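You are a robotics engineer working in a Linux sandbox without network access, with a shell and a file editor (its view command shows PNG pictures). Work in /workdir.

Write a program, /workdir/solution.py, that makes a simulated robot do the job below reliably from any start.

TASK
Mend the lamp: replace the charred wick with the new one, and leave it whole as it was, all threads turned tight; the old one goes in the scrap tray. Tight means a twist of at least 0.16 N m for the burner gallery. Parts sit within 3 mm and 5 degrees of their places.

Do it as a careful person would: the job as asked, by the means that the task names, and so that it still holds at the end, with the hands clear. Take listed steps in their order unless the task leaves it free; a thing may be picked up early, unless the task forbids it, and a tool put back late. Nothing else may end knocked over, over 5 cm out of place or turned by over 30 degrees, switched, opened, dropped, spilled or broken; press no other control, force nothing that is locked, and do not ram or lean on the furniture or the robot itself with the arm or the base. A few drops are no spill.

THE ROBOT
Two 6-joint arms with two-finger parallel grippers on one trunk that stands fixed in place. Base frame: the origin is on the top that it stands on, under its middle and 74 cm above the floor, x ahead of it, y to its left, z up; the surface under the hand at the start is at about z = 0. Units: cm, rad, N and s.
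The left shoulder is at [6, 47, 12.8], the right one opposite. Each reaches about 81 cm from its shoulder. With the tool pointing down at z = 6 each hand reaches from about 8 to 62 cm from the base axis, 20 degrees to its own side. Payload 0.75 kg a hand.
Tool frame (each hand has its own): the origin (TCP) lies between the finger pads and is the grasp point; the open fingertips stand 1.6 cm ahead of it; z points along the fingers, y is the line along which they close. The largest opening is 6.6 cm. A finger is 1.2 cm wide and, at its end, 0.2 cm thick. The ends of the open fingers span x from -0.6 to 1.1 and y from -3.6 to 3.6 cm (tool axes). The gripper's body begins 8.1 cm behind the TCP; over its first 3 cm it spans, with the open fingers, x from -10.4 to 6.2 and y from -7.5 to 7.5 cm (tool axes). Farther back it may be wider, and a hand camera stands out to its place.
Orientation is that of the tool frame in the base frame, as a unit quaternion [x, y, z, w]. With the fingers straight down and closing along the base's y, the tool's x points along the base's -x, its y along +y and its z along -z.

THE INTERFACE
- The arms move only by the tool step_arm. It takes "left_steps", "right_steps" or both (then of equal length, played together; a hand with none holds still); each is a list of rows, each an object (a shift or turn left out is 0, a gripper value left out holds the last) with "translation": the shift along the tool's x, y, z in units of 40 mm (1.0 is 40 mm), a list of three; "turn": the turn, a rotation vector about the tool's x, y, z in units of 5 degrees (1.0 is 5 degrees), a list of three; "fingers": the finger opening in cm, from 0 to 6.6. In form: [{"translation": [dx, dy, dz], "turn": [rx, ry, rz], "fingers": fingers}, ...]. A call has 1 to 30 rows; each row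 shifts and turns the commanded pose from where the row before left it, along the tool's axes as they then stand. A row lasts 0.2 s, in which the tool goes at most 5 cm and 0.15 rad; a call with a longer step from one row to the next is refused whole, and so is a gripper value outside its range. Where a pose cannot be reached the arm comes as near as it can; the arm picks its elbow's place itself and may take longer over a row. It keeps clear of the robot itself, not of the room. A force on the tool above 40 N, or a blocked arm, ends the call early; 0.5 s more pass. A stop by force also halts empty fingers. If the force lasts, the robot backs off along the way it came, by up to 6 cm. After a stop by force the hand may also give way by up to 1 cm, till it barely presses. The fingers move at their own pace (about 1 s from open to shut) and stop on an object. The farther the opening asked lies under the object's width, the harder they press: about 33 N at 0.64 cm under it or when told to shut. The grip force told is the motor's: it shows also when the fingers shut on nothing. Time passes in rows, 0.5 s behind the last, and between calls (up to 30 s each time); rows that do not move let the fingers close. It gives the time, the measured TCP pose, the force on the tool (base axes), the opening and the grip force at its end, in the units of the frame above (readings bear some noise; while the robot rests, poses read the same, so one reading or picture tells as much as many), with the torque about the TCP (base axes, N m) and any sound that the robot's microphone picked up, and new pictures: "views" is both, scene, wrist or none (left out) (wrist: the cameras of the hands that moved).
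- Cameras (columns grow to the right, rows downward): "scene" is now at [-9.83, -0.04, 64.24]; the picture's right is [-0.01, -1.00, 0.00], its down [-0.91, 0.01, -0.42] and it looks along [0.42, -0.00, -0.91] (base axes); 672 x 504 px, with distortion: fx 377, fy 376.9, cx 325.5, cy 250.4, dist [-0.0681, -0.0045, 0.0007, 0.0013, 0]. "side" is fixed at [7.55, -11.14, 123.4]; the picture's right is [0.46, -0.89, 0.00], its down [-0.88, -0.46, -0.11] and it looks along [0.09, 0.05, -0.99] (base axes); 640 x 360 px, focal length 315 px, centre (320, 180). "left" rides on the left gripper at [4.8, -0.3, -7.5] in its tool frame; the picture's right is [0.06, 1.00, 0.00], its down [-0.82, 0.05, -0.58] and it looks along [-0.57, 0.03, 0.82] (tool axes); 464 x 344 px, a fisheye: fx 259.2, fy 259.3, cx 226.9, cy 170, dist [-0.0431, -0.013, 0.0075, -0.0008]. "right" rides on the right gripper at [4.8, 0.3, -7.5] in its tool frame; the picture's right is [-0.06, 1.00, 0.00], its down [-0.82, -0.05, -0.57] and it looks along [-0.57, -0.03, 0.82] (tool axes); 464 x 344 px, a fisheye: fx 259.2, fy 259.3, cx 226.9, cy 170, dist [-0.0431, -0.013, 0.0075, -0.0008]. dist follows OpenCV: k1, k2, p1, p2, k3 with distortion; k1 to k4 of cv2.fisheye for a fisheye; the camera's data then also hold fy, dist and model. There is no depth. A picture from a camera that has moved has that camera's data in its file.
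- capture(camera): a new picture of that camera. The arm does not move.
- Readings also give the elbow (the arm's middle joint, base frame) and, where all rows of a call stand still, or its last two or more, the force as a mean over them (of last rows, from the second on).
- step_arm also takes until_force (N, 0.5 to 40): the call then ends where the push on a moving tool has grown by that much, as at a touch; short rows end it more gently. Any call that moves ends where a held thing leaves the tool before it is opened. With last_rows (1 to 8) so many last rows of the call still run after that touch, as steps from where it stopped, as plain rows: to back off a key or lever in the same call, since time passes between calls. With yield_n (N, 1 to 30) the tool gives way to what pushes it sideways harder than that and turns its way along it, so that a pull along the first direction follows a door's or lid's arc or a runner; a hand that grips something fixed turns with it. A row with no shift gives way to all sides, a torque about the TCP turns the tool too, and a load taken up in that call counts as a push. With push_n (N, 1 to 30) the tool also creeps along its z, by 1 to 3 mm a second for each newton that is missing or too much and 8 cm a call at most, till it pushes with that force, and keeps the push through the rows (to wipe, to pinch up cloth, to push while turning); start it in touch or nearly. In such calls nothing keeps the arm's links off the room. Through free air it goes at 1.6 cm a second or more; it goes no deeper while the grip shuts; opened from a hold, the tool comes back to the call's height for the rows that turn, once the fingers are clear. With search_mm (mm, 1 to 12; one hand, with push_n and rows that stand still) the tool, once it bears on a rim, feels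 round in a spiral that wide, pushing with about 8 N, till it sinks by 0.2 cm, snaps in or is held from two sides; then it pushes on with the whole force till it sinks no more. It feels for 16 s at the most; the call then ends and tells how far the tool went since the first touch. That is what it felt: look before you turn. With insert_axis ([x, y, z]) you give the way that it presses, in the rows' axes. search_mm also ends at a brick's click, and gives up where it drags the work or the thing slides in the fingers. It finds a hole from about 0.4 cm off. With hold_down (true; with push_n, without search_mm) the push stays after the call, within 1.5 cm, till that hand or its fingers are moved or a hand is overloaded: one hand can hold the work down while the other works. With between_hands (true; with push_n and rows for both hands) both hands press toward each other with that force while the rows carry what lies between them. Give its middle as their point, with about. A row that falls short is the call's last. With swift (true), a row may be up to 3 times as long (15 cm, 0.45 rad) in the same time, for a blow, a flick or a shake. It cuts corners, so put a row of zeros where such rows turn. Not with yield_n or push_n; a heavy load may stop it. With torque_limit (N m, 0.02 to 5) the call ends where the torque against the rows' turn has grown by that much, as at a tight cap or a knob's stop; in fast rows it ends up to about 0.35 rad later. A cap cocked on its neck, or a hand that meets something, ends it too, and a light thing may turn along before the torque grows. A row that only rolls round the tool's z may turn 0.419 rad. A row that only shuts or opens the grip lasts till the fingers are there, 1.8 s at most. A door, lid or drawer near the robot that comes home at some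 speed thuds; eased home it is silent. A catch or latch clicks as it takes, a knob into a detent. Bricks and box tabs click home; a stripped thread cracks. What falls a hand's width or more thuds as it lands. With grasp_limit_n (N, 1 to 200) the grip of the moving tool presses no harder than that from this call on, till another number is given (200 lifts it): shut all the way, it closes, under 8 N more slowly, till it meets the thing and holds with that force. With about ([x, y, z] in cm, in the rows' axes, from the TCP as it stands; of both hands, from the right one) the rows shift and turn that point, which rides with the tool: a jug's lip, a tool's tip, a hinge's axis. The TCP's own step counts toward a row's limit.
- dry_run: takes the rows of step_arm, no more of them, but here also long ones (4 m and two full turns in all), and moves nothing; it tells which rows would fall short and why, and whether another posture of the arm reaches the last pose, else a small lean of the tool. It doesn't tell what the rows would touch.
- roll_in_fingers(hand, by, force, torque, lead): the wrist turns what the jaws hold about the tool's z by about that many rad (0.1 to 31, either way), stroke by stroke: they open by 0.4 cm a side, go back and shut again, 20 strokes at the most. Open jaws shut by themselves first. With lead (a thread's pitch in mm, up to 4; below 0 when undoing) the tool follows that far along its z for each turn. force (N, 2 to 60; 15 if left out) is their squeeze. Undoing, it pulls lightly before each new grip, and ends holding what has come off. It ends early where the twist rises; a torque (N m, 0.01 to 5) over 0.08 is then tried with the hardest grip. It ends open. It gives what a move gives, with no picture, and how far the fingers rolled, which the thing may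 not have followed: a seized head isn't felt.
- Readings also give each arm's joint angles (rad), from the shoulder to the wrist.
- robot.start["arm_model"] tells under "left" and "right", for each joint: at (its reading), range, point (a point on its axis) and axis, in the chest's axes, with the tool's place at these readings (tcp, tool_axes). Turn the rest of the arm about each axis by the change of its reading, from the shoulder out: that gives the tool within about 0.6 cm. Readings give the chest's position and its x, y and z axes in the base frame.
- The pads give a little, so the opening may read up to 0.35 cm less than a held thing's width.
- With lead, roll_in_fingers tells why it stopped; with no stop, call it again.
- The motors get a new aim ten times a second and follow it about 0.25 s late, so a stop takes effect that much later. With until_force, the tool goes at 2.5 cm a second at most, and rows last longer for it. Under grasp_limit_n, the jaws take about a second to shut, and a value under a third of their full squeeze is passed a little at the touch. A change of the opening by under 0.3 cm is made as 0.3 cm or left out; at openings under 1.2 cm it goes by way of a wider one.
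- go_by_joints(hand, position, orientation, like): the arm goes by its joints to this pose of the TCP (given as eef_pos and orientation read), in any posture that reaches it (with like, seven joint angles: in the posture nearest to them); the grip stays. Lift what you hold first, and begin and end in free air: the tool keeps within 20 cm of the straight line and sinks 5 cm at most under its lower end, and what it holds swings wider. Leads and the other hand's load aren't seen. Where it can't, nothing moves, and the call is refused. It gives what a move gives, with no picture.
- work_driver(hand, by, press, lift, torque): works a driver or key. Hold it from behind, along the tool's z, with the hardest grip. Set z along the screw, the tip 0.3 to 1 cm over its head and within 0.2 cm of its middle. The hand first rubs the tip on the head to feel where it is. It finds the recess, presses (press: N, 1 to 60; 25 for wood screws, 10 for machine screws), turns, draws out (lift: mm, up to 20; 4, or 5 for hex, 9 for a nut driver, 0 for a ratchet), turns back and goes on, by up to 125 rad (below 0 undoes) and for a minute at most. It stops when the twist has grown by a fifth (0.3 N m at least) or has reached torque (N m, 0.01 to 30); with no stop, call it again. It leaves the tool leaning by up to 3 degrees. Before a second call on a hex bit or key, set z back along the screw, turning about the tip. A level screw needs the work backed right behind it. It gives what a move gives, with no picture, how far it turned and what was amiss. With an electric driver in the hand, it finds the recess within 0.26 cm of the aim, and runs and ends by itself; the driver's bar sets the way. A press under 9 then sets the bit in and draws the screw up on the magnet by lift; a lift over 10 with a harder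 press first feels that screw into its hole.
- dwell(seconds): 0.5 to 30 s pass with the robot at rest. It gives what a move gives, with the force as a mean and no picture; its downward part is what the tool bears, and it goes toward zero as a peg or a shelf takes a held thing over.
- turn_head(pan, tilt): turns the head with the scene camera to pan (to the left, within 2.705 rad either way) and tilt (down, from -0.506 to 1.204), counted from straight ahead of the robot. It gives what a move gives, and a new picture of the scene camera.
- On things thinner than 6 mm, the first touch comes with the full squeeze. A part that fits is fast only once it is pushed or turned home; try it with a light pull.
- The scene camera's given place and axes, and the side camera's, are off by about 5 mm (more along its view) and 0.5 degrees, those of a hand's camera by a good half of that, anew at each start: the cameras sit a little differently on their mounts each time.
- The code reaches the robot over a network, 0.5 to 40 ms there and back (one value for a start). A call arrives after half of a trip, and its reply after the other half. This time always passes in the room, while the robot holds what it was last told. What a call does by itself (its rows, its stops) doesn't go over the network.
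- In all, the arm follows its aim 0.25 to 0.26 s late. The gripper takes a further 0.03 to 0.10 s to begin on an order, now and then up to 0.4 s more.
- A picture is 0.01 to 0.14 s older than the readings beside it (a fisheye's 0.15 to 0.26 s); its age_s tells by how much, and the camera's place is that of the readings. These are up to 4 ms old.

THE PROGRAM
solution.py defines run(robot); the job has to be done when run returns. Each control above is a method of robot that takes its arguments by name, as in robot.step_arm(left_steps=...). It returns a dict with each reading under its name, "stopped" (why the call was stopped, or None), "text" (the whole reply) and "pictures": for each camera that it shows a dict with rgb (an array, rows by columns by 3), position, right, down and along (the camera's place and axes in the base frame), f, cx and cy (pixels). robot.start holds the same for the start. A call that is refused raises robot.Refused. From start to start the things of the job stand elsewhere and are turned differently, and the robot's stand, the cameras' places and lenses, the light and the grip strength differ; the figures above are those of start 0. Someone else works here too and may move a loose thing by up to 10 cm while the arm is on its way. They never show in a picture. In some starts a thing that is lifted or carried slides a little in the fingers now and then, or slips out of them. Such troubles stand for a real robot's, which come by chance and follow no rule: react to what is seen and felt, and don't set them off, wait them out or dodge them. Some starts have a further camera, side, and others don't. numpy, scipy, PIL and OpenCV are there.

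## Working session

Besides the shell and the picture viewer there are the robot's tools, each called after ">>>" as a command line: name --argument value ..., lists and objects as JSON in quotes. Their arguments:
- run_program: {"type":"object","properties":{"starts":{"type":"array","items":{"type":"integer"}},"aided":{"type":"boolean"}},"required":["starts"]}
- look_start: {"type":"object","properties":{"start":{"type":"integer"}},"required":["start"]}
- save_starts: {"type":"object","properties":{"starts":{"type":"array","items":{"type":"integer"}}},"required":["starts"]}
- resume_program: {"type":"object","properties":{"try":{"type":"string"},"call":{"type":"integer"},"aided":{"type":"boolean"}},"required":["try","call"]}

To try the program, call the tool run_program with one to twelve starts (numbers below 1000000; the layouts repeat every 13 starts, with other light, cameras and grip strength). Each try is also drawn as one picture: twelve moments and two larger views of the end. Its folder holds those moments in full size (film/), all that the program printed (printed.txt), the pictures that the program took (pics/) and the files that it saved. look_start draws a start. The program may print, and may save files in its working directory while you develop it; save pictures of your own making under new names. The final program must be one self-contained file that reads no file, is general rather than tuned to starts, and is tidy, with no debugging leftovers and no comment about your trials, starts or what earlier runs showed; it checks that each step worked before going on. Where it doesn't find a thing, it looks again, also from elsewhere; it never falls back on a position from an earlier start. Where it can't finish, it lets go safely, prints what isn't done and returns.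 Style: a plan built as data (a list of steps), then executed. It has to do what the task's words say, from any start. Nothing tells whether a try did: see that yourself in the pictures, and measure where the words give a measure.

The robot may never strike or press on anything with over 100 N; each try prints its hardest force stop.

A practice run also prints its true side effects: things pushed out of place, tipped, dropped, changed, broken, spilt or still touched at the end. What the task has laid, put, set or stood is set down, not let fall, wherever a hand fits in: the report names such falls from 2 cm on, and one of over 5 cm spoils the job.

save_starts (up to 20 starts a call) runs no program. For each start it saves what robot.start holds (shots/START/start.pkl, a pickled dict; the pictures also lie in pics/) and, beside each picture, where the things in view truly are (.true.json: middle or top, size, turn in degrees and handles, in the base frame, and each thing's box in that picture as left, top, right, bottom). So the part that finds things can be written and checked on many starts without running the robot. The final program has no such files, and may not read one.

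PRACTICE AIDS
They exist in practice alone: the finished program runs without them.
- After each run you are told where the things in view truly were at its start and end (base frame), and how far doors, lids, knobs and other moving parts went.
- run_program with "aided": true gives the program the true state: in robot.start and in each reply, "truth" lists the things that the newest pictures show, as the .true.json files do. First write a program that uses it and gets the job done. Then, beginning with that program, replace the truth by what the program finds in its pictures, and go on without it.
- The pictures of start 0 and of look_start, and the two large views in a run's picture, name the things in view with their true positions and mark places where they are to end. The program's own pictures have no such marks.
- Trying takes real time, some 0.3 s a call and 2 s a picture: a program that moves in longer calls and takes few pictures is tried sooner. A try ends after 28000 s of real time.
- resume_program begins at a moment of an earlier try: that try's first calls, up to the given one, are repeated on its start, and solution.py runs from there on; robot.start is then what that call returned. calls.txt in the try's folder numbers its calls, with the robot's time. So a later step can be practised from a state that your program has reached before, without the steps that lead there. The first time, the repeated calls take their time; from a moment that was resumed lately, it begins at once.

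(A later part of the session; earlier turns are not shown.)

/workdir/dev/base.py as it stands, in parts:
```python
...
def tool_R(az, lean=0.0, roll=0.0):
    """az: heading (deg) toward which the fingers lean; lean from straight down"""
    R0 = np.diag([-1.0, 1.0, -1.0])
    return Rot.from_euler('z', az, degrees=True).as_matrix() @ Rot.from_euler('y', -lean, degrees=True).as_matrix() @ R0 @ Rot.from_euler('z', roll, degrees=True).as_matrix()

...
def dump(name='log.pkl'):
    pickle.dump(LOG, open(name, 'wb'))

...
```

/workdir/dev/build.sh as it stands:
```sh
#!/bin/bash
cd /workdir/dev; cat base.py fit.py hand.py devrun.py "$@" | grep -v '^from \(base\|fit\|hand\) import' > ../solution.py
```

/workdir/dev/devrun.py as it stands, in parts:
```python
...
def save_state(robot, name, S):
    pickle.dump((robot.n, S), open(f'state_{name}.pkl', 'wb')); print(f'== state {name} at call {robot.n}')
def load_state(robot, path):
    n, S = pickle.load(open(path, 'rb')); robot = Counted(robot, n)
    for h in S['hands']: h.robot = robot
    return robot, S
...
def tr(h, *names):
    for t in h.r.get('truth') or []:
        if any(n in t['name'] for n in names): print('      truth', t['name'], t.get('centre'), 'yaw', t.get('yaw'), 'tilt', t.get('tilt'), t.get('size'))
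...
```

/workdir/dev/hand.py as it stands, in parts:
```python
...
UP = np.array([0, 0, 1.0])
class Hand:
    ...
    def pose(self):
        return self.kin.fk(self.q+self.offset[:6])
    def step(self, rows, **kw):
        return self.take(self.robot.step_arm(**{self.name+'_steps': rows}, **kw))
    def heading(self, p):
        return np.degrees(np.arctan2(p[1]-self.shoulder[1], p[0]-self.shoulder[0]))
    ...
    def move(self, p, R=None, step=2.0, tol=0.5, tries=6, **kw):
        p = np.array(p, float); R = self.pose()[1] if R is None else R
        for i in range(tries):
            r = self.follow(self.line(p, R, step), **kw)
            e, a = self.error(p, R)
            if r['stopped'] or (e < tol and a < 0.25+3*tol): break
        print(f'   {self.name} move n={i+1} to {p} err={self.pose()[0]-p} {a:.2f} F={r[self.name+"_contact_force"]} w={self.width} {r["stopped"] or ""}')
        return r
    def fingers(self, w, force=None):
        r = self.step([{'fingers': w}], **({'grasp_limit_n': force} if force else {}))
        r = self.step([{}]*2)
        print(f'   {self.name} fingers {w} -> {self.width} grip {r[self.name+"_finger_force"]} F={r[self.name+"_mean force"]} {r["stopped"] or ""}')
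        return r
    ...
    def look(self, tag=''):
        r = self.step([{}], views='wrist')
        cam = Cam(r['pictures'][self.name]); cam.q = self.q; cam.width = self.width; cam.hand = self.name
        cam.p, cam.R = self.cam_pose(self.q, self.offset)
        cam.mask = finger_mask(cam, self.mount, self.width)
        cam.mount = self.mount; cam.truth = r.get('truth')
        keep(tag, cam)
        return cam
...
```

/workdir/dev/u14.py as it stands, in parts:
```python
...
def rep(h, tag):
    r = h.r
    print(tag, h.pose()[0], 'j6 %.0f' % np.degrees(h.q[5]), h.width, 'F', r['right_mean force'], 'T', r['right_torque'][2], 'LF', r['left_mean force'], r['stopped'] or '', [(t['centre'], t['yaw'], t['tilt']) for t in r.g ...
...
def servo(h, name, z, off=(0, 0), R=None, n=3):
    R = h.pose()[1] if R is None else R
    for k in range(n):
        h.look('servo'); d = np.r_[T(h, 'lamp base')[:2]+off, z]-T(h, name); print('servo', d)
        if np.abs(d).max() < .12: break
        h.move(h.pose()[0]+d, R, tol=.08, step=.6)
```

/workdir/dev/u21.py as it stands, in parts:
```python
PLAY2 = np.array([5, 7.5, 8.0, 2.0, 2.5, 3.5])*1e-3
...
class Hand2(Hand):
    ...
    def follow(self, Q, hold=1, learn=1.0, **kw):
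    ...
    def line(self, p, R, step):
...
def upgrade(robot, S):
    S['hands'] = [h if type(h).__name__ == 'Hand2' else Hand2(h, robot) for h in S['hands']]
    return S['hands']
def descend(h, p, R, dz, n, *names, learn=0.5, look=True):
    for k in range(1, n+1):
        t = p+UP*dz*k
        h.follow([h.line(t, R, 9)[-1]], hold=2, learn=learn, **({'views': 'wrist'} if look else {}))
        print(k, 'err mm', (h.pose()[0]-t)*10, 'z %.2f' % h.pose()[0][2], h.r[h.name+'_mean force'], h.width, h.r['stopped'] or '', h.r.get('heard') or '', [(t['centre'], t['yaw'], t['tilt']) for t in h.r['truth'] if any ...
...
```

>>> resume_program --try "022_start0" --call 645 --aided true

```text
start 0: the program ran to its end; ended at 932 s after 52 calls; force stops 0; side effects: ol font is still touched; ol gallery is still touched; picture: runs/025_start0/film.png
truly, at the start (base frame, cm): lamp base middle [17.8, -1.2, 7.0], turned -109.0 degrees; new wick middle [1.2, -15.1, 1.8], turned -102.0 degrees; lamp chimney middle [17.8, -1.2, 17.9], turned -109.0 degrees; lamp shade middle [17.8, -1.2, 17.3], turned -109.0 degrees; flame spreader middle [17.8, -1.2, 13.9], turned -109.0 degrees; scrap top [10.9, -23.5, 0.4], turned -89.0 degrees; leaflet middle [38.3, -39.1, 13.3], turned -102.0 degrees; scrap tray middle [10.9, -23.5, 1.1], turned -89.0 degrees
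truly, at the end (base frame, cm): lamp base middle [17.4, -2.7, 7.0], turned -119.0 degrees; new wick middle [17.4, -2.8, 12.2], turned -124.0 degrees; lamp chimney middle [32.0, 15.7, 6.8], turned -85.0 degrees; lamp shade middle [32.1, 31.9, 4.1], turned -63.0 degrees; burner gallery middle [17.4, -2.7, 11.8], turned -180.0 degrees; flame spreader middle [35.9, -2.8, 1.7], turned -113.0 degrees; charred wick middle [11.4, -23.7, 2.2], turned -85.0 degrees; scrap top [11.0, -23.3, 0.4], turned -89.0 degrees; wooden holder middle [14.5, 20.0, 0.8], turned -121.0 degrees; scrap tray middle [11.0, -23.3, 1.1], turned -89.0 degrees; leaflet middle [38.3, -39.1, 13.3], turned -102.0 degrees
9 0.12 0.2 ] z 17.21 [1.18, 6.66, 2.33] 5.49   
[-0.26  0.94  1.86  0.5   2.08 -1.28] [ 5.4  11.05 13.18  2.77  4.06  4.01]
servo [-0.1  0.  -0.3]
   right move n=2 to [17.29 -2.75 16.9 ] err=[ 0.01 -0.04 -0.05] 0.20 F=[1.6, 7.2, 1.8] w=5.49 
servo [0.  0.1 0.1]
== state over at call 680
1 err mm [0.11 0.11 2.17] z 16.75 [1.15, 5.36, 2.71] 5.49   [([17.4, -2.7, 7.0], -119.0, 0), ([17.4, -2.8, 16.2], -180.0, 0)]
2 err mm [-0.04  0.05 -1.01] z 16.13 [0.6, 2.16, 3.27] 5.49   [([17.4, -2.7, 7.0], -119.0, 0), ([17.4, -2.8, 15.6], -180.0, 0)]
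3 err mm [ 0.28 -0.72 -3.55] z 15.58 [2.53, 9.16, 2.33] 5.49   [([17.4, -2.7, 7.0], -119.0, 0), ([17.4, -2.9, 15.1], -180.0, 1)]
4 err mm [0.12 1.19 2.46] z 15.88 [-1.99, -11.91, -4.3] 5.49   [([17.4, -2.7, 7.0], -119.0, 0), ([17.4, -2.7, 15.3], -180.0, 0)]
5 err mm [-1.02  0.52  0.22] z 15.35 [2.46, 6.43, 2.74] 5.49   [([17.4, -2.7, 7.0], -119.0, 0), ([17.3, -2.7, 14.8], -180.0, 0)]
6 err mm [-1.03 -0.25 -1.03] z 14.93 [-0.6, 1.21, 2.53] 5.49   [([17.4, -2.7, 7.0], -119.0, 0), ([17.3, -2.8, 14.4], -180.0, 1)]
7 err mm [-1.54 -0.9  -0.8 ] z 14.65 [0.94, 7.81, 2.04] 5.49   [([17.4, -2.7, 7.0], -119.0, 0), ([17.3, -2.9, 14.1], -180.0, 1)]
8 err mm [-0.91 -0.4   1.07] z 14.54 [-0.15, 1.59, 2.83] 5.49   [([17.4, -2.7, 7.0], -119.0, 0), ([17.3, -2.8, 14.0], -180.0, 0)]
9 err mm [-0.26  0.5   0.19] z 14.15 [-0.65, 1.94, 3.53] 5.49   [([17.4, -2.7, 7.0], -119.0, 0), ([17.4, -2.7, 13.6], -180.0, 0)]
10 err mm [ 0.07  0.02 -1.15] z 13.72 [2.6, 12.34, 0.47] 5.49   [([17.4, -2.7, 7.0], -119.0, 0), ([17.4, -2.8, 13.2], -180.0, 1)]
11 err mm [ 0.53  0.1  -0.05] z 13.53 [1.54, 7.86, 1.75] 5.49   [([17.4, -2.7, 7.0], -119.0, 0), ([17.5, -2.8, 13.0], -180.0, 1)]
12 err mm [ 0.44  0.26 -1.36] z 13.10 [-0.54, 0.07, 2.0] 5.49   [([17.4, -2.7, 7.0], -119.0, 0), ([17.4, -2.8, 12.5], -180.0, 1)]
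13 err mm [ 0.27 -0.13 -1.  ] z 12.83 [2.88, 11.95, -0.1] 5.49   [([17.4, -2.7, 7.0], -119.0, 0), ([17.4, -2.8, 12.3], -180.0, 0)]
14 err mm [0.42 0.69 0.66] z 12.70 [0.02, 1.5, 2.79] 5.49   [([17.4, -2.7, 7.0], -119.0, 0), ([17.4, -2.7, 12.2], -180.0, 0)]
15 err mm [0.16 0.84 0.16] z 12.35 [1.44, 4.44, 3.9] 5.49   [([17.4, -2.7, 7.0], -119.0, 0), ([17.4, -2.7, 11.8], -180.0, 0)]
16 err mm [0.09 0.83 3.09] z 12.34 [1.87, 8.64, 9.73] 5.49   [([17.4, -2.7, 7.0], -119.0, 0), ([17.4, -2.7, 11.8], -180.0, 0)]
17 err mm [0.19 0.85 6.09] z 12.34 [1.05, 6.19, 11.09] 5.49   [([17.4, -2.7, 7.0], -119.0, 0), ([17.4, -2.7, 11.8], -180.0, 0)]
== state on at call 697
```

```bash
cd /workdir; cat runs/025_start0/printed.txt | cut -c1-190 | head -36
```

```text
   right move n=3 to [17.31 -2.75 20.49] err=[-0.01  0.02 -0.01] 0.25 F=[-0.9, -8.4, -5.7] w=5.49 
1 err mm [0.25 0.66 2.37] z 20.42 [1.61, 7.76, 2.81] 5.49   
2 err mm [0.18 0.89 1.37] z 20.02 [2.22, 8.61, 3.35] 5.49   
3 err mm [-0.02  0.34 -1.2 ] z 19.47 [2.9, 10.6, 3.17] 5.49   
4 err mm [-0.11  0.17 -0.99] z 19.19 [2.13, 11.46, 3.04] 5.49   
5 err mm [-0.55 -0.57  0.18] z 19.00 [1.11, 10.15, 3.06] 5.49   
6 err mm [ 0.16 -0.69  1.34] z 18.82 [1.48, 6.52, 3.06] 5.49   
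7 err mm [-0.02 -0.74  0.74] z 18.46 [1.39, 4.81, 3.15] 5.49   
8 err mm [0.13 0.24 3.37] z 18.42 [0.22, 0.49, 2.13] 5.49   
9 err mm [0.46 0.58 2.57] z 18.04 [0.81, 2.05, 3.48] 5.49   
10 err mm [0.18 0.32 1.37] z 17.62 [0.42, 3.28, 3.4] 5.49   
11 err mm [ 0.19 -0.14  0.77] z 17.26 [0.76, 2.77, 3.37] 5.49   
   right move n=6 to [17.31 -2.75 20.49] err=[-0.04 -0.09  0.03] 0.27 F=[0.9, 5.9, 1.9] w=5.49 
1 err mm [0.15 0.37 0.  ] z 20.19 [1.92, 6.57, 3.39] 5.49   
2 err mm [ 0.05  0.01 -0.16] z 19.87 [1.02, 3.53, 1.92] 5.49   
3 err mm [-0.49  1.14  1.51] z 19.74 [2.42, 9.62, 3.02] 5.49   
4 err mm [0.38 0.97 2.51] z 19.54 [1.76, 10.79, 3.26] 5.49   
5 err mm [ 0.5   2.45 -0.23] z 18.96 [0.77, 1.67, 3.5] 5.49   
6 err mm [-0.33  1.52 -1.2 ] z 18.57 [1.22, 10.18, 1.72] 5.49   
7 err mm [-0.33  1.35 -0.9 ] z 18.30 [1.68, 12.78, 2.56] 5.49   
8 err mm [ 0.84  0.58 -2.  ] z 17.89 [2.01, 14.29, 2.4] 5.49   
9 err mm [ 0.26  0.21 -1.83] z 17.60 [3.51, 14.12, 2.37] 5.49   
10 err mm [ 0.05 -0.55 -2.04] z 17.28 [2.92, 13.12, 1.33] 5.49   
11 err mm [0.79 0.12 0.2 ] z 17.21 [1.18, 6.66, 2.33] 5.49   
[-0.26  0.94  1.86  0.5   2.08 -1.28] [ 5.4  11.05 13.18  2.77  4.06  4.01]
servo [-0.1  0.  -0.3]
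   right move n=2 to [17.29 -2.75 16.9 ] err=[ 0.01 -0.04 -0.05] 0.20 F=[1.6, 7.2, 1.8] w=5.49 
servo [0.  0.1 0.1]
== state over at call 680
1 err mm [0.11 0.11 2.17] z 16.75 [1.15, 5.36, 2.71] 5.49   [([17.4, -2.7, 7.0], -119.0, 0), ([17.4, -2.8, 16.2], -180.0, 0)]
2 err mm [-0.04  0.05 -1.01] z 16.13 [0.6, 2.16, 3.27] 5.49   [([17.4, -2.7, 7.0], -119.0, 0), ([17.4, -2.8, 15.6], -180.0, 0)]
3 err mm [ 0.28 -0.72 -3.55] z 15.58 [2.53, 9.16, 2.33] 5.49   [([17.4, -2.7, 7.0], -119.0, 0), ([17.4, -2.9, 15.1], -180.0, 1)]
4 err mm [0.12 1.19 2.46] z 15.88 [-1.99, -11.91, -4.3] 5.49   [([17.4, -2.7, 7.0], -119.0, 0), ([17.4, -2.7, 15.3], -180.0, 0)]
5 err mm [-1.02  0.52  0.22] z 15.35 [2.46, 6.43, 2.74] 5.49   [([17.4, -2.7, 7.0], -119.0, 0), ([17.3, -2.7, 14.8], -180.0, 0)]
6 err mm [-1.03 -0.25 -1.03] z 14.93 [-0.6, 1.21, 2.53] 5.49   [([17.4, -2.7, 7.0], -119.0, 0), ([17.3, -2.8, 14.4], -180.0, 1)]
7 err mm [-1.54 -0.9  -0.8 ] z 14.65 [0.94, 7.81, 2.04] 5.49   [([17.4, -2.7, 7.0], -119.0, 0), ([17.3, -2.9, 14.1], -180.0, 1)]
```

```bash
cd /workdir; cat > dev/e22.py <<'EOF'
def run(robot):
    robot, S = load_state(robot, '/workdir/runs/025_start0/state_on.pkl')
    L, Rt = upgrade(robot, S); p = np.array([17.3, -2.72, 0])
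    try:
        h = Rt; az = h.heading(p); h.play = PLAY2.copy(); z = 12.2; tot = 0
        h.move(p+UP*12.3, tool_R(az, 0), tol=.2)
        for stroke in range(5):
            a0 = 0 if stroke == 0 else -150
            if stroke:
                h.fingers(6.6); h.move(p+UP*15.5, tool_R(az, 0, 150), tol=.2)
                for a in (50, -50, -150): h.move(p+UP*15.5, tool_R(az, 0, a), tries=1)
                h.move(p+UP*15, tool_R(az, 0, a0), tol=.08); z = 11.9-tot/360*.2+.2; h.move(p+UP*z, tool_R(az, 0, a0), tol=.1, step=.6); h.look('pre'); rep(h, 'pre'); h.fingers(0, 200)
                save_state(robot, f's{stroke}', S)
            d = 30 if tot < 900 else 10
            for a in range(a0+d, 151, d):
                tot += d; z -= d/360*.2
                h.follow(h.line(p+UP*(z-.1), tool_R(az, 0, a), 2), hold=2, learn=0, views='wrist'); rep(h, f'{tot}')
                if abs(h.r['right_torque'][2]) > .55: return
    finally:
        dump()
EOF
dev/build.sh u14.py u21.py e22.py
```

```text
(no output)
```

>>> resume_program --try "025_start0" --call 697 --aided true

```text
start 0: the program ran to its end; ended at 1120 s after 102 calls; force stops 0; side effects: ol font is still touched; ol gallery is still touched; picture: runs/026_start0/film.png
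truly, at the start (base frame, cm): lamp base middle [17.8, -1.2, 7.0], turned -109.0 degrees; new wick middle [1.2, -15.1, 1.8], turned -102.0 degrees; lamp chimney middle [17.8, -1.2, 17.9], turned -109.0 degrees; lamp shade middle [17.8, -1.2, 17.3], turned -109.0 degrees; flame spreader middle [17.8, -1.2, 13.9], turned -109.0 degrees; scrap top [10.9, -23.5, 0.4], turned -89.0 degrees; leaflet middle [38.3, -39.1, 13.3], turned -102.0 degrees; scrap tray middle [10.9, -23.5, 1.1], turned -89.0 degrees
truly, at the end (base frame, cm): lamp base middle [17.4, -2.8, 7.0], turned -119.0 degrees; new wick middle [17.3, -2.9, 12.2], turned -125.0 degrees; lamp chimney middle [32.0, 15.7, 6.8], turned -85.0 degrees; lamp shade middle [32.1, 31.9, 4.1], turned -63.0 degrees; burner gallery middle [17.4, -2.8, 11.2], turned 164.0 degrees; flame spreader middle [35.9, -2.8, 1.7], turned -113.0 degrees; charred wick middle [11.4, -23.7, 2.2], turned -85.0 degrees; scrap top [11.0, -23.3, 0.4], turned -89.0 degrees; wooden holder middle [14.5, 20.0, 0.8], turned -121.0 degrees; scrap tray middle [11.0, -23.3, 1.1], turned -89.0 degrees; leaflet middle [38.3, -39.1, 13.3], turned -102.0 degrees
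-0.22, 0.08, 5.04]  [([17.4, -2.7, 7.0], -119.0, 0), ([17.4, -2.7, 11.3], 2.0, 0)]
930 [17.35 -2.69 11.5 ] j6 30 5.44 F [1.54, 4.73, -3.57] T 0.08 LF [0.02, -0.17, 5.14]  [([17.4, -2.7, 7.0], -119.0, 0), ([17.4, -2.7, 11.3], -28.0, 0)]
960 [17.35 -2.71 11.48] j6 60 5.44 F [1.27, 8.56, -2.35] T 0.14 LF [-0.21, 0.41, 5.02]  [([17.4, -2.7, 7.0], -119.0, 0), ([17.4, -2.8, 11.3], -58.0, 0)]
990 [17.35 -2.75 11.47] j6 90 5.44 F [1.48, 8.59, -1.1] T 0.1 LF [0.39, -0.26, 4.98]  [([17.4, -2.7, 7.0], -119.0, 0), ([17.4, -2.8, 11.3], -88.0, 0)]
1020 [17.35 -2.76 11.45] j6 120 5.44 F [1.37, 5.25, 2.75] T 0.1 LF [-0.13, 0.33, 5.15]  [([17.4, -2.8, 7.0], -119.0, 0), ([17.4, -2.8, 11.3], -118.0, 0)]
1050 [17.34 -2.76 11.44] j6 150 5.44 F [1.75, 7.89, 3.43] T 0.1 LF [-0.06, 0.12, 4.72]  [([17.4, -2.8, 7.0], -119.0, 0), ([17.4, -2.8, 11.2], -148.0, 0)]
   right fingers 6.6 -> 6.6 grip 0.1 F=[0.9, 4.6, 0.85] 
   right move n=1 to [17.3  -2.72 15.5 ] err=[-0.05 -0.08 -0.01] 0.73 F=[-1.7, -0.9, -4.8] w=6.6 
   right move n=1 to [17.3  -2.72 15.5 ] err=[ 0.04  0.04 -0.03] 0.18 F=[2.3, 7.1, -0.9] w=6.6 
   right move n=1 to [17.3  -2.72 15.5 ] err=[0.09 0.02 0.03] 0.15 F=[0.8, 5.2, -2.4] w=6.6 
   right move n=1 to [17.3  -2.72 15.5 ] err=[-0.06 -0.02  0.04] 0.30 F=[0.6, 6.7, -1.0] w=6.6 
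   right move n=2 to [17.3  -2.72 15.  ] err=[ 0.02 -0.01  0.04] 0.22 F=[-0.4, 2.6, 0.9] w=6.6 
   right move n=3 to [17.3  -2.72 11.52] err=[ 0.06  0.07 -0.03] 0.40 F=[-0.2, 2.2, -0.4] w=6.6 
pre [17.36 -2.65 11.49] j6 -150 6.6 F [-0.17, 2.19, 0.29] T -0.05 LF [-0.15, 0.32, 5.1]  [([17.4, -2.8, 7.0], -119.0, 0), ([17.4, -2.8, 11.2], -148.0, 0)]
   right fingers 0 -> 5.44 grip 32.5 F=[-0.96, -3.56, 0.27] 
== state s4 at call 794
1060 [17.44 -2.67 11.48] j6 -139 5.44 F [2.4, 7.35, 2.66] T 0.1 LF [-0.16, 0.25, 5.13]  [([17.4, -2.8, 7.0], -119.0, 0), ([17.4, -2.8, 11.2], -158.0, 0)]
1070 [17.45 -2.7  11.48] j6 -130 5.44 F [-1.13, -5.4, 1.56] T 0.14 LF [-0.03, 0.12, 5.05]  [([17.4, -2.8, 7.0], -119.0, 0), ([17.4, -2.8, 11.2], -168.0, 0)]
1080 [17.47 -2.71 11.47] j6 -120 5.44 F [-0.77, -7.23, 1.56] T 0.24 LF [-0.1, 0.16, 4.88]  [([17.4, -2.8, 7.0], -119.0, 0), ([17.4, -2.8, 11.2], -178.0, 0)]
1090 [17.45 -2.73 11.48] j6 -110 5.44 F [-0.52, -4.71, 0.82] T 0.38 LF [-0.08, 0.05, 4.99]  [([17.4, -2.8, 7.0], -119.0, 0), ([17.4, -2.8, 11.2], 173.0, 0)]
1100 [17.4  -2.75 11.46] j6 -101 5.44 F [2.51, 5.15, 3.15] T 1.01 LF [0.29, -0.21, 4.5]  [([17.4, -2.8, 7.0], -119.0, 0), ([17.4, -2.8, 11.2], 164.0, 0)]
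```

```bash
cd /workdir; grep -v 'right move' runs/026_start0/printed.txt | cut -c1-190 
```

```text
30 [17.29 -2.7  12.34] j6 30 5.49 F [1.78, 9.18, 2.86] T 0.1 LF [-0.21, 0.76, 5.55]  [([17.4, -2.7, 7.0], -119.0, 0), ([17.4, -2.7, 11.8], 150.0, 0)]
60 [17.29 -2.68 12.31] j6 60 5.49 F [2.31, 7.74, 6.89] T 0.09 LF [0.08, 0.67, 5.26]  [([17.4, -2.7, 7.0], -119.0, 0), ([17.4, -2.7, 11.8], 120.0, 0)]
90 [17.3  -2.67 12.27] j6 90 5.49 F [0.89, 4.37, 4.42] T 0.13 LF [-0.32, 0.48, 5.49]  [([17.4, -2.7, 7.0], -119.0, 0), ([17.4, -2.7, 11.8], 91.0, 0)]
120 [17.31 -2.67 12.25] j6 120 5.49 F [-0.41, 0.39, 2.75] T 0.12 LF [-0.12, 0.63, 5.24]  [([17.4, -2.7, 7.0], -119.0, 0), ([17.4, -2.7, 11.8], 61.0, 0)]
150 [17.32 -2.67 12.23] j6 150 5.49 F [-0.14, 3.19, 3.58] T 0.1 LF [-0.03, 0.14, 5.52]  [([17.4, -2.7, 7.0], -119.0, 0), ([17.4, -2.7, 11.7], 31.0, 0)]
   right fingers 6.6 -> 6.58 grip 0.1 F=[-0.29, 0.9, 2.11] 
pre [17.32 -2.72 12.07] j6 -149 6.58 F [1.13, 2.23, 3.47] T -0.02 LF [-0.13, 0.24, 5.33]  [([17.4, -2.7, 7.0], -119.0, 0), ([17.4, -2.7, 11.7], 31.0, 0)]
   right fingers 0 -> 5.46 grip 33.3 F=[2.18, 5.71, 7.54] 
== state s1 at call 720
180 [17.25 -2.71 11.97] j6 -120 5.47 F [1.15, 5.78, 1.36] T 0.1 LF [-0.37, 0.42, 5.22]  [([17.4, -2.7, 7.0], -119.0, 0), ([17.4, -2.7, 11.7], 1.0, 0)]
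210 [17.24 -2.68 11.95] j6 -89 5.47 F [0.4, 5.08, 2.35] T 0.15 LF [-0.42, 0.93, 5.21]  [([17.4, -2.7, 7.0], -119.0, 0), ([17.4, -2.7, 11.7], -29.0, 0)]
240 [17.29 -2.65 11.94] j6 -59 5.47 F [-1.26, -4.14, 0.66] T 0.17 LF [-0.13, 0.3, 4.87]  [([17.4, -2.7, 7.0], -119.0, 0), ([17.4, -2.7, 11.7], -59.0, 0)]
270 [17.31 -2.62 11.93] j6 -29 5.47 F [1.1, 7.39, 0.32] T 0.12 LF [-0.28, 0.16, 5.03]  [([17.4, -2.7, 7.0], -119.0, 0), ([17.4, -2.7, 11.7], -89.0, 0)]
300 [17.34 -2.63 11.92] j6 1 5.46 F [1.58, 7.35, 0.99] T 0.1 LF [0.09, 0.32, 5.17]  [([17.4, -2.7, 7.0], -119.0, 0), ([17.4, -2.7, 11.7], -119.0, 0)]
330 [17.38 -2.65 11.91] j6 30 5.46 F [-1.64, -4.78, 1.46] T 0.15 LF [-0.27, 0.31, 5.3]  [([17.4, -2.7, 7.0], -119.0, 0), ([17.4, -2.7, 11.6], -149.0, 0)]
360 [17.42 -2.68 11.87] j6 60 5.44 F [-0.96, -2.43, 4.12] T 0.09 LF [-0.1, 0.42, 5.17]  [([17.4, -2.7, 7.0], -119.0, 0), ([17.4, -2.7, 11.6], -178.0, 0)]
390 [17.42 -2.72 11.85] j6 91 5.44 F [1.71, 5.03, 1.79] T 0.1 LF [0.22, 0.58, 5.03]  [([17.4, -2.7, 7.0], -119.0, 0), ([17.4, -2.7, 11.6], 151.0, 0)]
420 [17.39 -2.75 11.82] j6 121 5.44 F [1.37, 3.8, 1.31] T 0.11 LF [-0.35, 0.27, 5.16]  [([17.4, -2.7, 7.0], -119.0, 0), ([17.4, -2.7, 11.6], 121.0, 0)]
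450 [17.35 -2.77 11.79] j6 151 5.44 F [1.61, 6.39, 4.55] T 0.13 LF [0.01, -0.08, 5.35]  [([17.4, -2.7, 7.0], -119.0, 0), ([17.4, -2.7, 11.6], 91.0, 0)]
   right fingers 6.6 -> 6.6 grip 0.0 F=[1.67, 6.77, 2.21] 
pre [17.21 -2.74 11.87] j6 -150 6.6 F [-1.6, -4.72, -3.28] T -0.07 LF [-0.12, 0.62, 5.22]  [([17.4, -2.7, 7.0], -119.0, 0), ([17.4, -2.7, 11.6], 91.0, 0)]
   right fingers 0 -> 5.5 grip 32.7 F=[-1.25, -8.22, 0.11] 
== state s2 at call 748
480 [17.27 -2.73 11.93] j6 -120 5.5 F [-0.73, -1.85, 4.0] T 0.13 LF [-0.03, 0.4, 5.24]  [([17.4, -2.7, 7.0], -119.0, 0), ([17.4, -2.7, 11.6], 61.0, 0)]
510 [17.28 -2.7  11.9 ] j6 -89 5.5 F [1.06, 2.13, 6.2] T 0.1 LF [-0.23, 0.17, 5.1]  [([17.4, -2.7, 7.0], -119.0, 0), ([17.4, -2.7, 11.5], 31.0, 0)]
540 [17.28 -2.67 11.88] j6 -59 5.5 F [1.3, 4.08, 5.77] T 0.08 LF [0.13, 0.39, 5.2]  [([17.4, -2.7, 7.0], -119.0, 0), ([17.4, -2.7, 11.5], 1.0, 0)]
570 [17.3  -2.65 11.86] j6 -30 5.5 F [-0.1, -0.7, 3.68] T 0.14 LF [0.01, 0.14, 5.59]  [([17.4, -2.7, 7.0], -119.0, 0), ([17.4, -2.7, 11.5], -28.0, 0)]
600 [17.33 -2.66 11.84] j6 1 5.5 F [2.18, 9.55, 4.54] T 0.13 LF [0.35, 0.34, 4.82]  [([17.4, -2.7, 7.0], -119.0, 0), ([17.4, -2.7, 11.5], -59.0, 0)]
630 [17.37 -2.66 11.83] j6 30 5.5 F [-0.63, -2.11, 3.52] T 0.11 LF [-0.11, 0.66, 5.17]  [([17.4, -2.7, 7.0], -119.0, 0), ([17.4, -2.7, 11.5], -88.0, 0)]
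660 [17.38 -2.68 11.8 ] j6 60 5.5 F [2.35, 7.1, 2.31] T 0.15 LF [0.14, 0.45, 4.69]  [([17.4, -2.7, 7.0], -119.0, 0), ([17.4, -2.7, 11.5], -118.0, 0)]
690 [17.4  -2.73 11.73] j6 90 5.5 F [1.22, 4.71, 5.47] T 0.15 LF [0.08, 0.32, 4.79]  [([17.4, -2.7, 7.0], -119.0, 0), ([17.4, -2.7, 11.4], -148.0, 0)]
720 [17.39 -2.75 11.7 ] j6 120 5.5 F [1.63, 2.98, 4.43] T 0.13 LF [0.23, 0.27, 4.96]  [([17.4, -2.7, 7.0], -119.0, 0), ([17.4, -2.7, 11.4], -178.0, 0)]
750 [17.37 -2.76 11.68] j6 151 5.5 F [1.98, 7.77, 4.1] T 0.08 LF [-0.2, 0.05, 5.08]  [([17.4, -2.7, 7.0], -119.0, 0), ([17.4, -2.7, 11.4], 151.0, 0)]
   right fingers 6.6 -> 6.6 grip 0.1 F=[1.7, 7.22, 2.03] 
pre [17.3  -2.72 11.62] j6 -149 6.6 F [-1.06, -6.22, 0.06] T 0.11 LF [-0.1, 0.37, 5.24]  [([17.4, -2.7, 7.0], -119.0, 0), ([17.4, -2.7, 11.4], 151.0, 0)]
   right fingers 0 -> 5.44 grip 33.1 F=[-1.04, -5.56, 0.64] 
== state s3 at call 770
780 [17.3  -2.73 11.59] j6 -120 5.44 F [3.07, 10.45, 1.29] T 0.09 LF [0.14, 0.23, 5.3]  [([17.4, -2.7, 7.0], -119.0, 0), ([17.4, -2.7, 11.4], 122.0, 0)]
810 [17.3  -2.73 11.58] j6 -90 5.44 F [0.97, 2.92, -0.18] T 0.14 LF [-0.18, 0.38, 5.08]  [([17.4, -2.7, 7.0], -119.0, 0), ([17.4, -2.7, 11.4], 92.0, 0)]
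840 [17.3  -2.72 11.56] j6 -59 5.44 F [0.46, 1.55, -1.99] T 0.13 LF [-0.29, 0.04, 4.47]  [([17.4, -2.7, 7.0], -119.0, 0), ([17.4, -2.7, 11.4], 62.0, 0)]
870 [17.33 -2.69 11.53] j6 -30 5.44 F [-0.16, 1.91, -0.48] T 0.12 LF [0.13, -0.13, 4.95]  [([17.4, -2.7, 7.0], -119.0, 0), ([17.4, -2.7, 11.3], 32.0, 0)]
900 [17.34 -2.68 11.51] j6 0 5.44 F [0.01, -2.66, -2.89] T 0.12 LF [-0.22, 0.08, 5.04]  [([17.4, -2.7, 7.0], -119.0, 0), ([17.4, -2.7, 11.3], 2.0, 0)]
930 [17.35 -2.69 11.5 ] j6 30 5.44 F [1.54, 4.73, -3.57] T 0.08 LF [0.02, -0.17, 5.14]  [([17.4, -2.7, 7.0], -119.0, 0), ([17.4, -2.7, 11.3], -28.0, 0)]
960 [17.35 -2.71 11.48] j6 60 5.44 F [1.27, 8.56, -2.35] T 0.14 LF [-0.21, 0.41, 5.02]  [([17.4, -2.7, 7.0], -119.0, 0), ([17.4, -2.8, 11.3], -58.0, 0)]
990 [17.35 -2.75 11.47] j6 90 5.44 F [1.48, 8.59, -1.1] T 0.1 LF [0.39, -0.26, 4.98]  [([17.4, -2.7, 7.0], -119.0, 0), ([17.4, -2.8, 11.3], -88.0, 0)]
1020 [17.35 -2.76 11.45] j6 120 5.44 F [1.37, 5.25, 2.75] T 0.1 LF [-0.13, 0.33, 5.15]  [([17.4, -2.8, 7.0], -119.0, 0), ([17.4, -2.8, 11.3], -118.0, 0)]
1050 [17.34 -2.76 11.44] j6 150 5.44 F [1.75, 7.89, 3.43] T 0.1 LF [-0.06, 0.12, 4.72]  [([17.4, -2.8, 7.0], -119.0, 0), ([17.4, -2.8, 11.2], -148.0, 0)]
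   right fingers 6.6 -> 6.6 grip 0.1 F=[0.9, 4.6, 0.85] 
pre [17.36 -2.65 11.49] j6 -150 6.6 F [-0.17, 2.19, 0.29] T -0.05 LF [-0.15, 0.32, 5.1]  [([17.4, -2.8, 7.0], -119.0, 0), ([17.4, -2.8, 11.2], -148.0, 0)]
   right fingers 0 -> 5.44 grip 32.5 F=[-0.96, -3.56, 0.27] 
== state s4 at call 794
1060 [17.44 -2.67 11.48] j6 -139 5.44 F [2.4, 7.35, 2.66] T 0.1 LF [-0.16, 0.25, 5.13]  [([17.4, -2.8, 7.0], -119.0, 0), ([17.4, -2.8, 11.2], -158.0, 0)]
1070 [17.45 -2.7  11.48] j6 -130 5.44 F [-1.13, -5.4, 1.56] T 0.14 LF [-0.03, 0.12, 5.05]  [([17.4, -2.8, 7.0], -119.0, 0), ([17.4, -2.8, 11.2], -168.0, 0)]
1080 [17.47 -2.71 11.47] j6 -120 5.44 F [-0.77, -7.23, 1.56] T 0.24 LF [-0.1, 0.16, 4.88]  [([17.4, -2.8, 7.0], -119.0, 0), ([17.4, -2.8, 11.2], -178.0, 0)]
1090 [17.45 -2.73 11.48] j6 -110 5.44 F [-0.52, -4.71, 0.82] T 0.38 LF [-0.08, 0.05, 4.99]  [([17.4, -2.8, 7.0], -119.0, 0), ([17.4, -2.8, 11.2], 173.0, 0)]
1100 [17.4  -2.75 11.46] j6 -101 5.44 F [2.51, 5.15, 3.15] T 1.01 LF [0.29, -0.21, 4.5]  [([17.4, -2.8, 7.0], -119.0, 0), ([17.4, -2.8, 11.2], 164.0, 0)]
```

```bash
cd /workdir; cat > dev/e23.py <<'EOF'
def run(robot):
    robot, S = load_state(robot, '/workdir/runs/026_start0/state_s4.pkl')
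    L, Rt = upgrade(robot, S)
    h = Rt
    for k in range(32):
        h.step([{'turn': [0, 0, 2/5]}, {}, {}], views='wrist'); rep(h, f'{1052+2*k}')
        if h.r['right_torque'][2] > 2.2: break
EOF
dev/build.sh u14.py u21.py e23.py
```

```text
(no output)
```

>>> resume_program --try "026_start0" --call 794 --aided true

```text
start 0: the program ran to its end; ended at 1150 s after 32 calls; force stops 0; side effects: ol font is still touched; ol gallery is still touched; picture: runs/027_start0/film.png
truly, at the start (base frame, cm): lamp base middle [17.8, -1.2, 7.0], turned -109.0 degrees; new wick middle [1.2, -15.1, 1.8], turned -102.0 degrees; lamp chimney middle [17.8, -1.2, 17.9], turned -109.0 degrees; lamp shade middle [17.8, -1.2, 17.3], turned -109.0 degrees; flame spreader middle [17.8, -1.2, 13.9], turned -109.0 degrees; scrap top [10.9, -23.5, 0.4], turned -89.0 degrees; leaflet middle [38.3, -39.1, 13.3], turned -102.0 degrees; scrap tray middle [10.9, -23.5, 1.1], turned -89.0 degrees
truly, at the end (base frame, cm): lamp base middle [16.9, -2.6, 7.0], turned -129.0 degrees; new wick middle [16.8, -2.7, 12.2], turned -135.0 degrees; lamp chimney middle [32.0, 15.7, 6.8], turned -85.0 degrees; lamp shade middle [32.1, 31.9, 4.1], turned -63.0 degrees; burner gallery middle [16.9, -2.6, 11.2], turned 155.0 degrees; flame spreader middle [35.9, -2.8, 1.7], turned -113.0 degrees; charred wick middle [11.4, -23.7, 2.2], turned -85.0 degrees; scrap top [11.0, -23.3, 0.4], turned -89.0 degrees; wooden holder middle [14.5, 20.0, 0.8], turned -121.0 degrees; scrap tray middle [11.0, -23.3, 1.1], turned -89.0 degrees; leaflet middle [38.3, -39.1, 13.3], turned -102.0 degrees
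, -2.8, 11.2], -178.0, 0)]
1084 [17.46 -2.7  11.47] j6 -116 5.44 F [0.83, 1.97, 0.01] T 0.28 LF [0.01, -0.25, 4.7]  [([17.4, -2.8, 7.0], -119.0, 0), ([17.4, -2.8, 11.2], 179.0, 0)]
1086 [17.47 -2.71 11.47] j6 -114 5.44 F [0.76, -0.08, -0.01] T 0.31 LF [0.22, -0.5, 4.91]  [([17.4, -2.8, 7.0], -119.0, 0), ([17.4, -2.8, 11.2], 177.0, 0)]
1088 [17.46 -2.71 11.47] j6 -113 5.44 F [0.32, -2.67, -0.29] T 0.38 LF [0.11, -0.14, 4.71]  [([17.4, -2.8, 7.0], -119.0, 0), ([17.4, -2.8, 11.2], 176.0, 0)]
1090 [17.46 -2.72 11.46] j6 -110 5.44 F [0.68, -1.79, -0.12] T 0.25 LF [-0.23, -0.4, 4.95]  [([17.4, -2.8, 7.0], -119.0, 0), ([17.4, -2.8, 11.2], 173.0, 0)]
1092 [17.47 -2.72 11.46] j6 -109 5.44 F [0.46, -3.83, 0.16] T 0.4 LF [0.27, -0.19, 4.48]  [([17.4, -2.8, 7.0], -119.0, 0), ([17.4, -2.8, 11.2], 171.0, 0)]
1094 [17.46 -2.73 11.46] j6 -107 5.44 F [-0.8, -5.32, 0.15] T 0.46 LF [0.08, -0.42, 4.99]  [([17.4, -2.8, 7.0], -119.0, 0), ([17.4, -2.8, 11.2], 170.0, 0)]
1096 [17.46 -2.73 11.46] j6 -105 5.44 F [1.1, 2.71, 1.17] T 0.42 LF [0.44, -0.39, 4.27]  [([17.4, -2.8, 7.0], -119.0, 0), ([17.4, -2.8, 11.2], 168.0, 0)]
1098 [17.47 -2.74 11.47] j6 -102 5.44 F [0.84, 0.75, 0.8] T 0.41 LF [-0.02, -0.1, 4.75]  [([17.4, -2.8, 7.0], -119.0, 0), ([17.4, -2.8, 11.2], 165.0, 0)]
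1100 [17.45 -2.74 11.46] j6 -102 5.44 F [1.95, 0.94, 1.7] T 0.92 LF [0.44, -0.16, 4.64]  [([17.4, -2.8, 7.0], -119.0, 0), ([17.4, -2.8, 11.2], 165.0, 0)]
1102 [17.37 -2.75 11.46] j6 -100 5.44 F [0.75, -2.11, 0.51] T 0.95 LF [0.96, -0.08, 4.59]  [([17.3, -2.8, 7.0], -121.0, 0), ([17.3, -2.8, 11.2], 163.0, 0)]
1104 [17.27 -2.7  11.47] j6 -98 5.44 F [1.09, -0.62, 1.03] T 0.95 LF [0.35, -0.05, 4.63]  [([17.2, -2.7, 7.0], -122.0, 0), ([17.2, -2.7, 11.2], 162.0, 0)]
1106 [17.2  -2.71 11.45] j6 -96 5.44 F [1.53, 2.63, 1.52] T 0.99 LF [0.69, -0.12, 4.39]  [([17.2, -2.7, 7.0], -123.0, 0), ([17.2, -2.7, 11.2], 160.0, 0)]
1108 [17.1  -2.68 11.45] j6 -94 5.44 F [0.94, 0.91, 1.22] T 1.02 LF [0.52, 0.36, 4.85]  [([17.1, -2.7, 7.0], -125.0, 0), ([17.1, -2.7, 11.2], 159.0, 0)]
1110 [17.04 -2.66 11.45] j6 -92 5.44 F [1.13, 1.93, 1.43] T 1.07 LF [0.91, 0.39, 5.0]  [([17.0, -2.7, 7.0], -127.0, 0), ([17.0, -2.7, 11.2], 157.0, 0)]
1112 [16.98 -2.65 11.44] j6 -90 5.44 F [0.1, 0.01, 0.79] T 0.95 LF [1.19, -0.07, 4.56]  [([16.9, -2.7, 7.0], -128.0, 0), ([16.9, -2.7, 11.2], 155.0, 0)]
1114 [17.02 -2.65 11.45] j6 -88 5.44 F [-0.71, -1.36, 0.3] T 1.01 LF [0.9, 0.41, 4.33]  [([16.9, -2.6, 7.0], -129.0, 0), ([16.9, -2.6, 11.2], 155.0, 0)]
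```

```bash
cd /workdir; grep -v 'right move' runs/027_start0/printed.txt | cut -c1-190 | head -14; cat > dev/e24.py <<'EOF'
def run(robot):
    robot, S = load_state(robot, '/workdir/runs/026_start0/state_s4.pkl')
    L, Rt = upgrade(robot, S); p = np.array([17.3, -2.72, 0])
    try:
        h = Rt; az = h.heading(p)
        for k in range(32):
            h.step([{'turn': [0, 0, 2/5]}, {}, {}])
            if h.r['right_torque'][2] > .42: break
        h.fingers(6.6); h.move(p+UP*17, h.pose()[1]); h.move(p+UP*17, tool_R(az, 0)); h.look('done')
        s = np.array([35.9, -2.8, 0]); R = tool_R(h.heading(s), 20); G = np.array([0.35, 0, 0.7])
        h.move(s+UP*17-R @ G, R); h.move(s+UP*7-R @ G, R, tol=.1); h.look('spreader')
        h.move(s+UP*2.8-R @ G, R, tol=.1, step=.6); h.look('at'); h.fingers(0, 20); h.look('shut'); tr(h, 'spreader')
        h.move(s+UP*18-R @ G, R); R = tool_R(az, 20); h.move(p+UP*19-R @ G, R, tol=.1); h.look('held')
        servo(h, 'flame spreader', 16.2, R=R); p0 = h.pose()[0]
        save_state(robot, 'over', S)
        descend(h, p0, R, -.2, 10, 'spreader')
        save_state(robot, 'in', S)
        descend(h, p0-UP*2, R, -.1, 14, 'spreader', learn=0)
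    finally:
        dump()
EOF
dev/build.sh u14.py u21.py e24.py
```

```text
1052 [17.42 -2.65 11.49] j6 -148 5.44 F [1.3, 3.89, 1.47] T 0.07 LF [-0.15, -0.09, 4.94]  [([17.4, -2.8, 7.0], -119.0, 0), ([17.4, -2.8, 11.2], -150.0, 0)]
1054 [17.42 -2.65 11.49] j6 -146 5.44 F [1.13, 3.64, 0.08] T 0.1 LF [0.1, 0.09, 5.0]  [([17.4, -2.8, 7.0], -119.0, 0), ([17.4, -2.8, 11.2], -151.0, 0)]
1056 [17.41 -2.65 11.49] j6 -144 5.44 F [0.95, 3.02, 0.27] T 0.09 LF [0.3, 0.17, 4.79]  [([17.4, -2.8, 7.0], -119.0, 0), ([17.4, -2.8, 11.2], -154.0, 0)]
1058 [17.42 -2.66 11.49] j6 -142 5.44 F [1.12, 3.53, 0.41] T 0.06 LF [-0.03, -0.06, 5.01]  [([17.4, -2.8, 7.0], -119.0, 0), ([17.4, -2.8, 11.2], -155.0, 0)]
1060 [17.43 -2.66 11.48] j6 -140 5.44 F [0.72, 3.07, 0.21] T 0.14 LF [0.17, 0.02, 5.03]  [([17.4, -2.8, 7.0], -119.0, 0), ([17.4, -2.8, 11.2], -158.0, 0)]
1062 [17.43 -2.67 11.48] j6 -138 5.44 F [1.06, 5.49, 1.6] T 0.06 LF [-0.26, 0.2, 5.22]  [([17.4, -2.8, 7.0], -119.0, 0), ([17.4, -2.8, 11.2], -159.0, 0)]
1064 [17.43 -2.67 11.48] j6 -136 5.44 F [1.02, 5.01, 1.44] T 0.12 LF [-0.13, 0.19, 4.93]  [([17.4, -2.8, 7.0], -119.0, 0), ([17.4, -2.8, 11.2], -161.0, 0)]
1066 [17.43 -2.68 11.48] j6 -134 5.44 F [0.67, 3.03, 0.07] T 0.04 LF [0.23, -0.06, 4.75]  [([17.4, -2.8, 7.0], -119.0, 0), ([17.4, -2.8, 11.2], -163.0, 0)]
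1068 [17.44 -2.68 11.48] j6 -132 5.44 F [0.28, 2.56, -0.09] T 0.06 LF [-0.19, -0.14, 4.9]  [([17.4, -2.8, 7.0], -119.0, 0), ([17.4, -2.8, 11.2], -166.0, 0)]
1070 [17.44 -2.68 11.48] j6 -130 5.44 F [0.21, -0.39, 0.04] T 0.06 LF [-0.14, -0.14, 4.71]  [([17.4, -2.8, 7.0], -119.0, 0), ([17.4, -2.8, 11.2], -167.0, 0)]
1072 [17.44 -2.69 11.48] j6 -128 5.44 F [-0.36, -2.6, 0.14] T 0.13 LF [-0.06, 0.3, 5.08]  [([17.4, -2.8, 7.0], -119.0, 0), ([17.4, -2.8, 11.2], -170.0, 0)]
1074 [17.45 -2.69 11.48] j6 -126 5.44 F [0.14, -2.04, -0.39] T 0.15 LF [-0.04, -0.09, 4.83]  [([17.4, -2.8, 7.0], -119.0, 0), ([17.4, -2.8, 11.2], -171.0, 0)]
1076 [17.45 -2.7  11.48] j6 -124 5.44 F [1.24, 3.05, 0.1] T 0.2 LF [0.12, 0.06, 4.92]  [([17.4, -2.8, 7.0], -119.0, 0), ([17.4, -2.8, 11.2], -173.0, 0)]
1078 [17.45 -2.7  11.47] j6 -122 5.44 F [0.5, 1.61, -0.01] T 0.23 LF [0.03, -0.52, 5.37]  [([17.4, -2.8, 7.0], -119.0, 0), ([17.4, -2.8, 11.2], -175.0, 0)]
```

>>> resume_program --try "026_start0" --call 794 --aided true

```text
start 0: the program crashed; ended at 1139 s after 24 calls; force stops 0; side effects: ol font is still touched; picture: runs/028_start0/film.png
truly, at the start (base frame, cm): lamp base middle [17.8, -1.2, 7.0], turned -109.0 degrees; new wick middle [1.2, -15.1, 1.8], turned -102.0 degrees; lamp chimney middle [17.8, -1.2, 17.9], turned -109.0 degrees; lamp shade middle [17.8, -1.2, 17.3], turned -109.0 degrees; flame spreader middle [17.8, -1.2, 13.9], turned -109.0 degrees; scrap top [10.9, -23.5, 0.4], turned -89.0 degrees; leaflet middle [38.3, -39.1, 13.3], turned -102.0 degrees; scrap tray middle [10.9, -23.5, 1.1], turned -89.0 degrees
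truly, at the end (base frame, cm): lamp base middle [17.4, -2.8, 7.0], turned -119.0 degrees; new wick middle [17.4, -2.9, 12.2], turned -125.0 degrees; lamp chimney middle [32.0, 15.7, 6.8], turned -85.0 degrees; lamp shade middle [32.1, 31.9, 4.1], turned -63.0 degrees; burner gallery middle [17.4, -2.8, 11.2], turned 171.0 degrees; flame spreader middle [35.9, -2.8, 1.7], turned -113.0 degrees; charred wick middle [11.4, -23.7, 2.2], turned -85.0 degrees; scrap top [11.0, -23.3, 0.4], turned -89.0 degrees; wooden holder middle [14.5, 20.0, 0.8], turned -121.0 degrees; scrap tray middle [11.0, -23.3, 1.1], turned -89.0 degrees; leaflet middle [38.3, -39.1, 13.3], turned -102.0 degrees
   right fingers 6.6 -> 6.6 grip 0.2 F=[0.3, 0.2, -0.58] 
Traceback (most recent call last):
  File "solution.py", line 547, in run
    h.fingers(6.6); h.move(p+UP*17, h.pose()[1]); h.move(p+UP*17, tool_R(az, 0)); h.look('done')
                    ~~~~~~^^^^^^^^^^^^^^^^^^^^^^
  File "solution.py", line 396, in move
    r = self.follow(self.line(p, R, step), **kw)
  File "solution.py", line 515, in follow
    r = self.step(rows[i:i+30], **kw)
  File "solution.py", line 365, in step
    return self.take(self.robot.step_arm(**{self.name+'_steps': rows}, **kw))
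                     ~~~~~~~~~~~~~~~~~~~^^^^^^^^^^^^^^^^^^^^^^^^^^^^^^^^^^^^
  File "solution.py", line 449, in call
    r = getattr(self._r, k)(**kw)
Refused: row 1 steps farther than a row can; nothing moved
```

```bash
cd /workdir; cat runs/028_start0/printed.txt | cut -c1-190 | head -30
```

```text
   right fingers 6.6 -> 6.6 grip 0.2 F=[0.3, 0.2, -0.58] 
Traceback (most recent call last):
  File "solution.py", line 547, in run
    h.fingers(6.6); h.move(p+UP*17, h.pose()[1]); h.move(p+UP*17, tool_R(az, 0)); h.look('done')
                    ~~~~~~^^^^^^^^^^^^^^^^^^^^^^
  File "solution.py", line 396, in move
    r = self.follow(self.line(p, R, step), **kw)
  File "solution.py", line 515, in follow
    r = self.step(rows[i:i+30], **kw)
  File "solution.py", line 365, in step
    return self.take(self.robot.step_arm(**{self.name+'_steps': rows}, **kw))
                     ~~~~~~~~~~~~~~~~~~~^^^^^^^^^^^^^^^^^^^^^^^^^^^^^^^^^^^^
  File "solution.py", line 449, in call
    r = getattr(self._r, k)(**kw)
Refused: row 1 steps farther than a row can; nothing moved
```

```bash
cd /workdir; python3 - <<'EOF'
s=open('dev/e24.py').read()
s=s.replace("h.step([{'turn': [0, 0, 2/5]}, {}, {}])\n","h.step([{'turn': [0, 0, 2/5]}, {}, {}]); h.cmd = h.cmd[0], h.cmd[1] @ Rot.from_euler('z', 2, degrees=True).as_matrix()\n")
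open('dev/e24.py','w').write(s)
EOF
dev/build.sh u14.py u21.py e24.py
```

```text
(no output)
```

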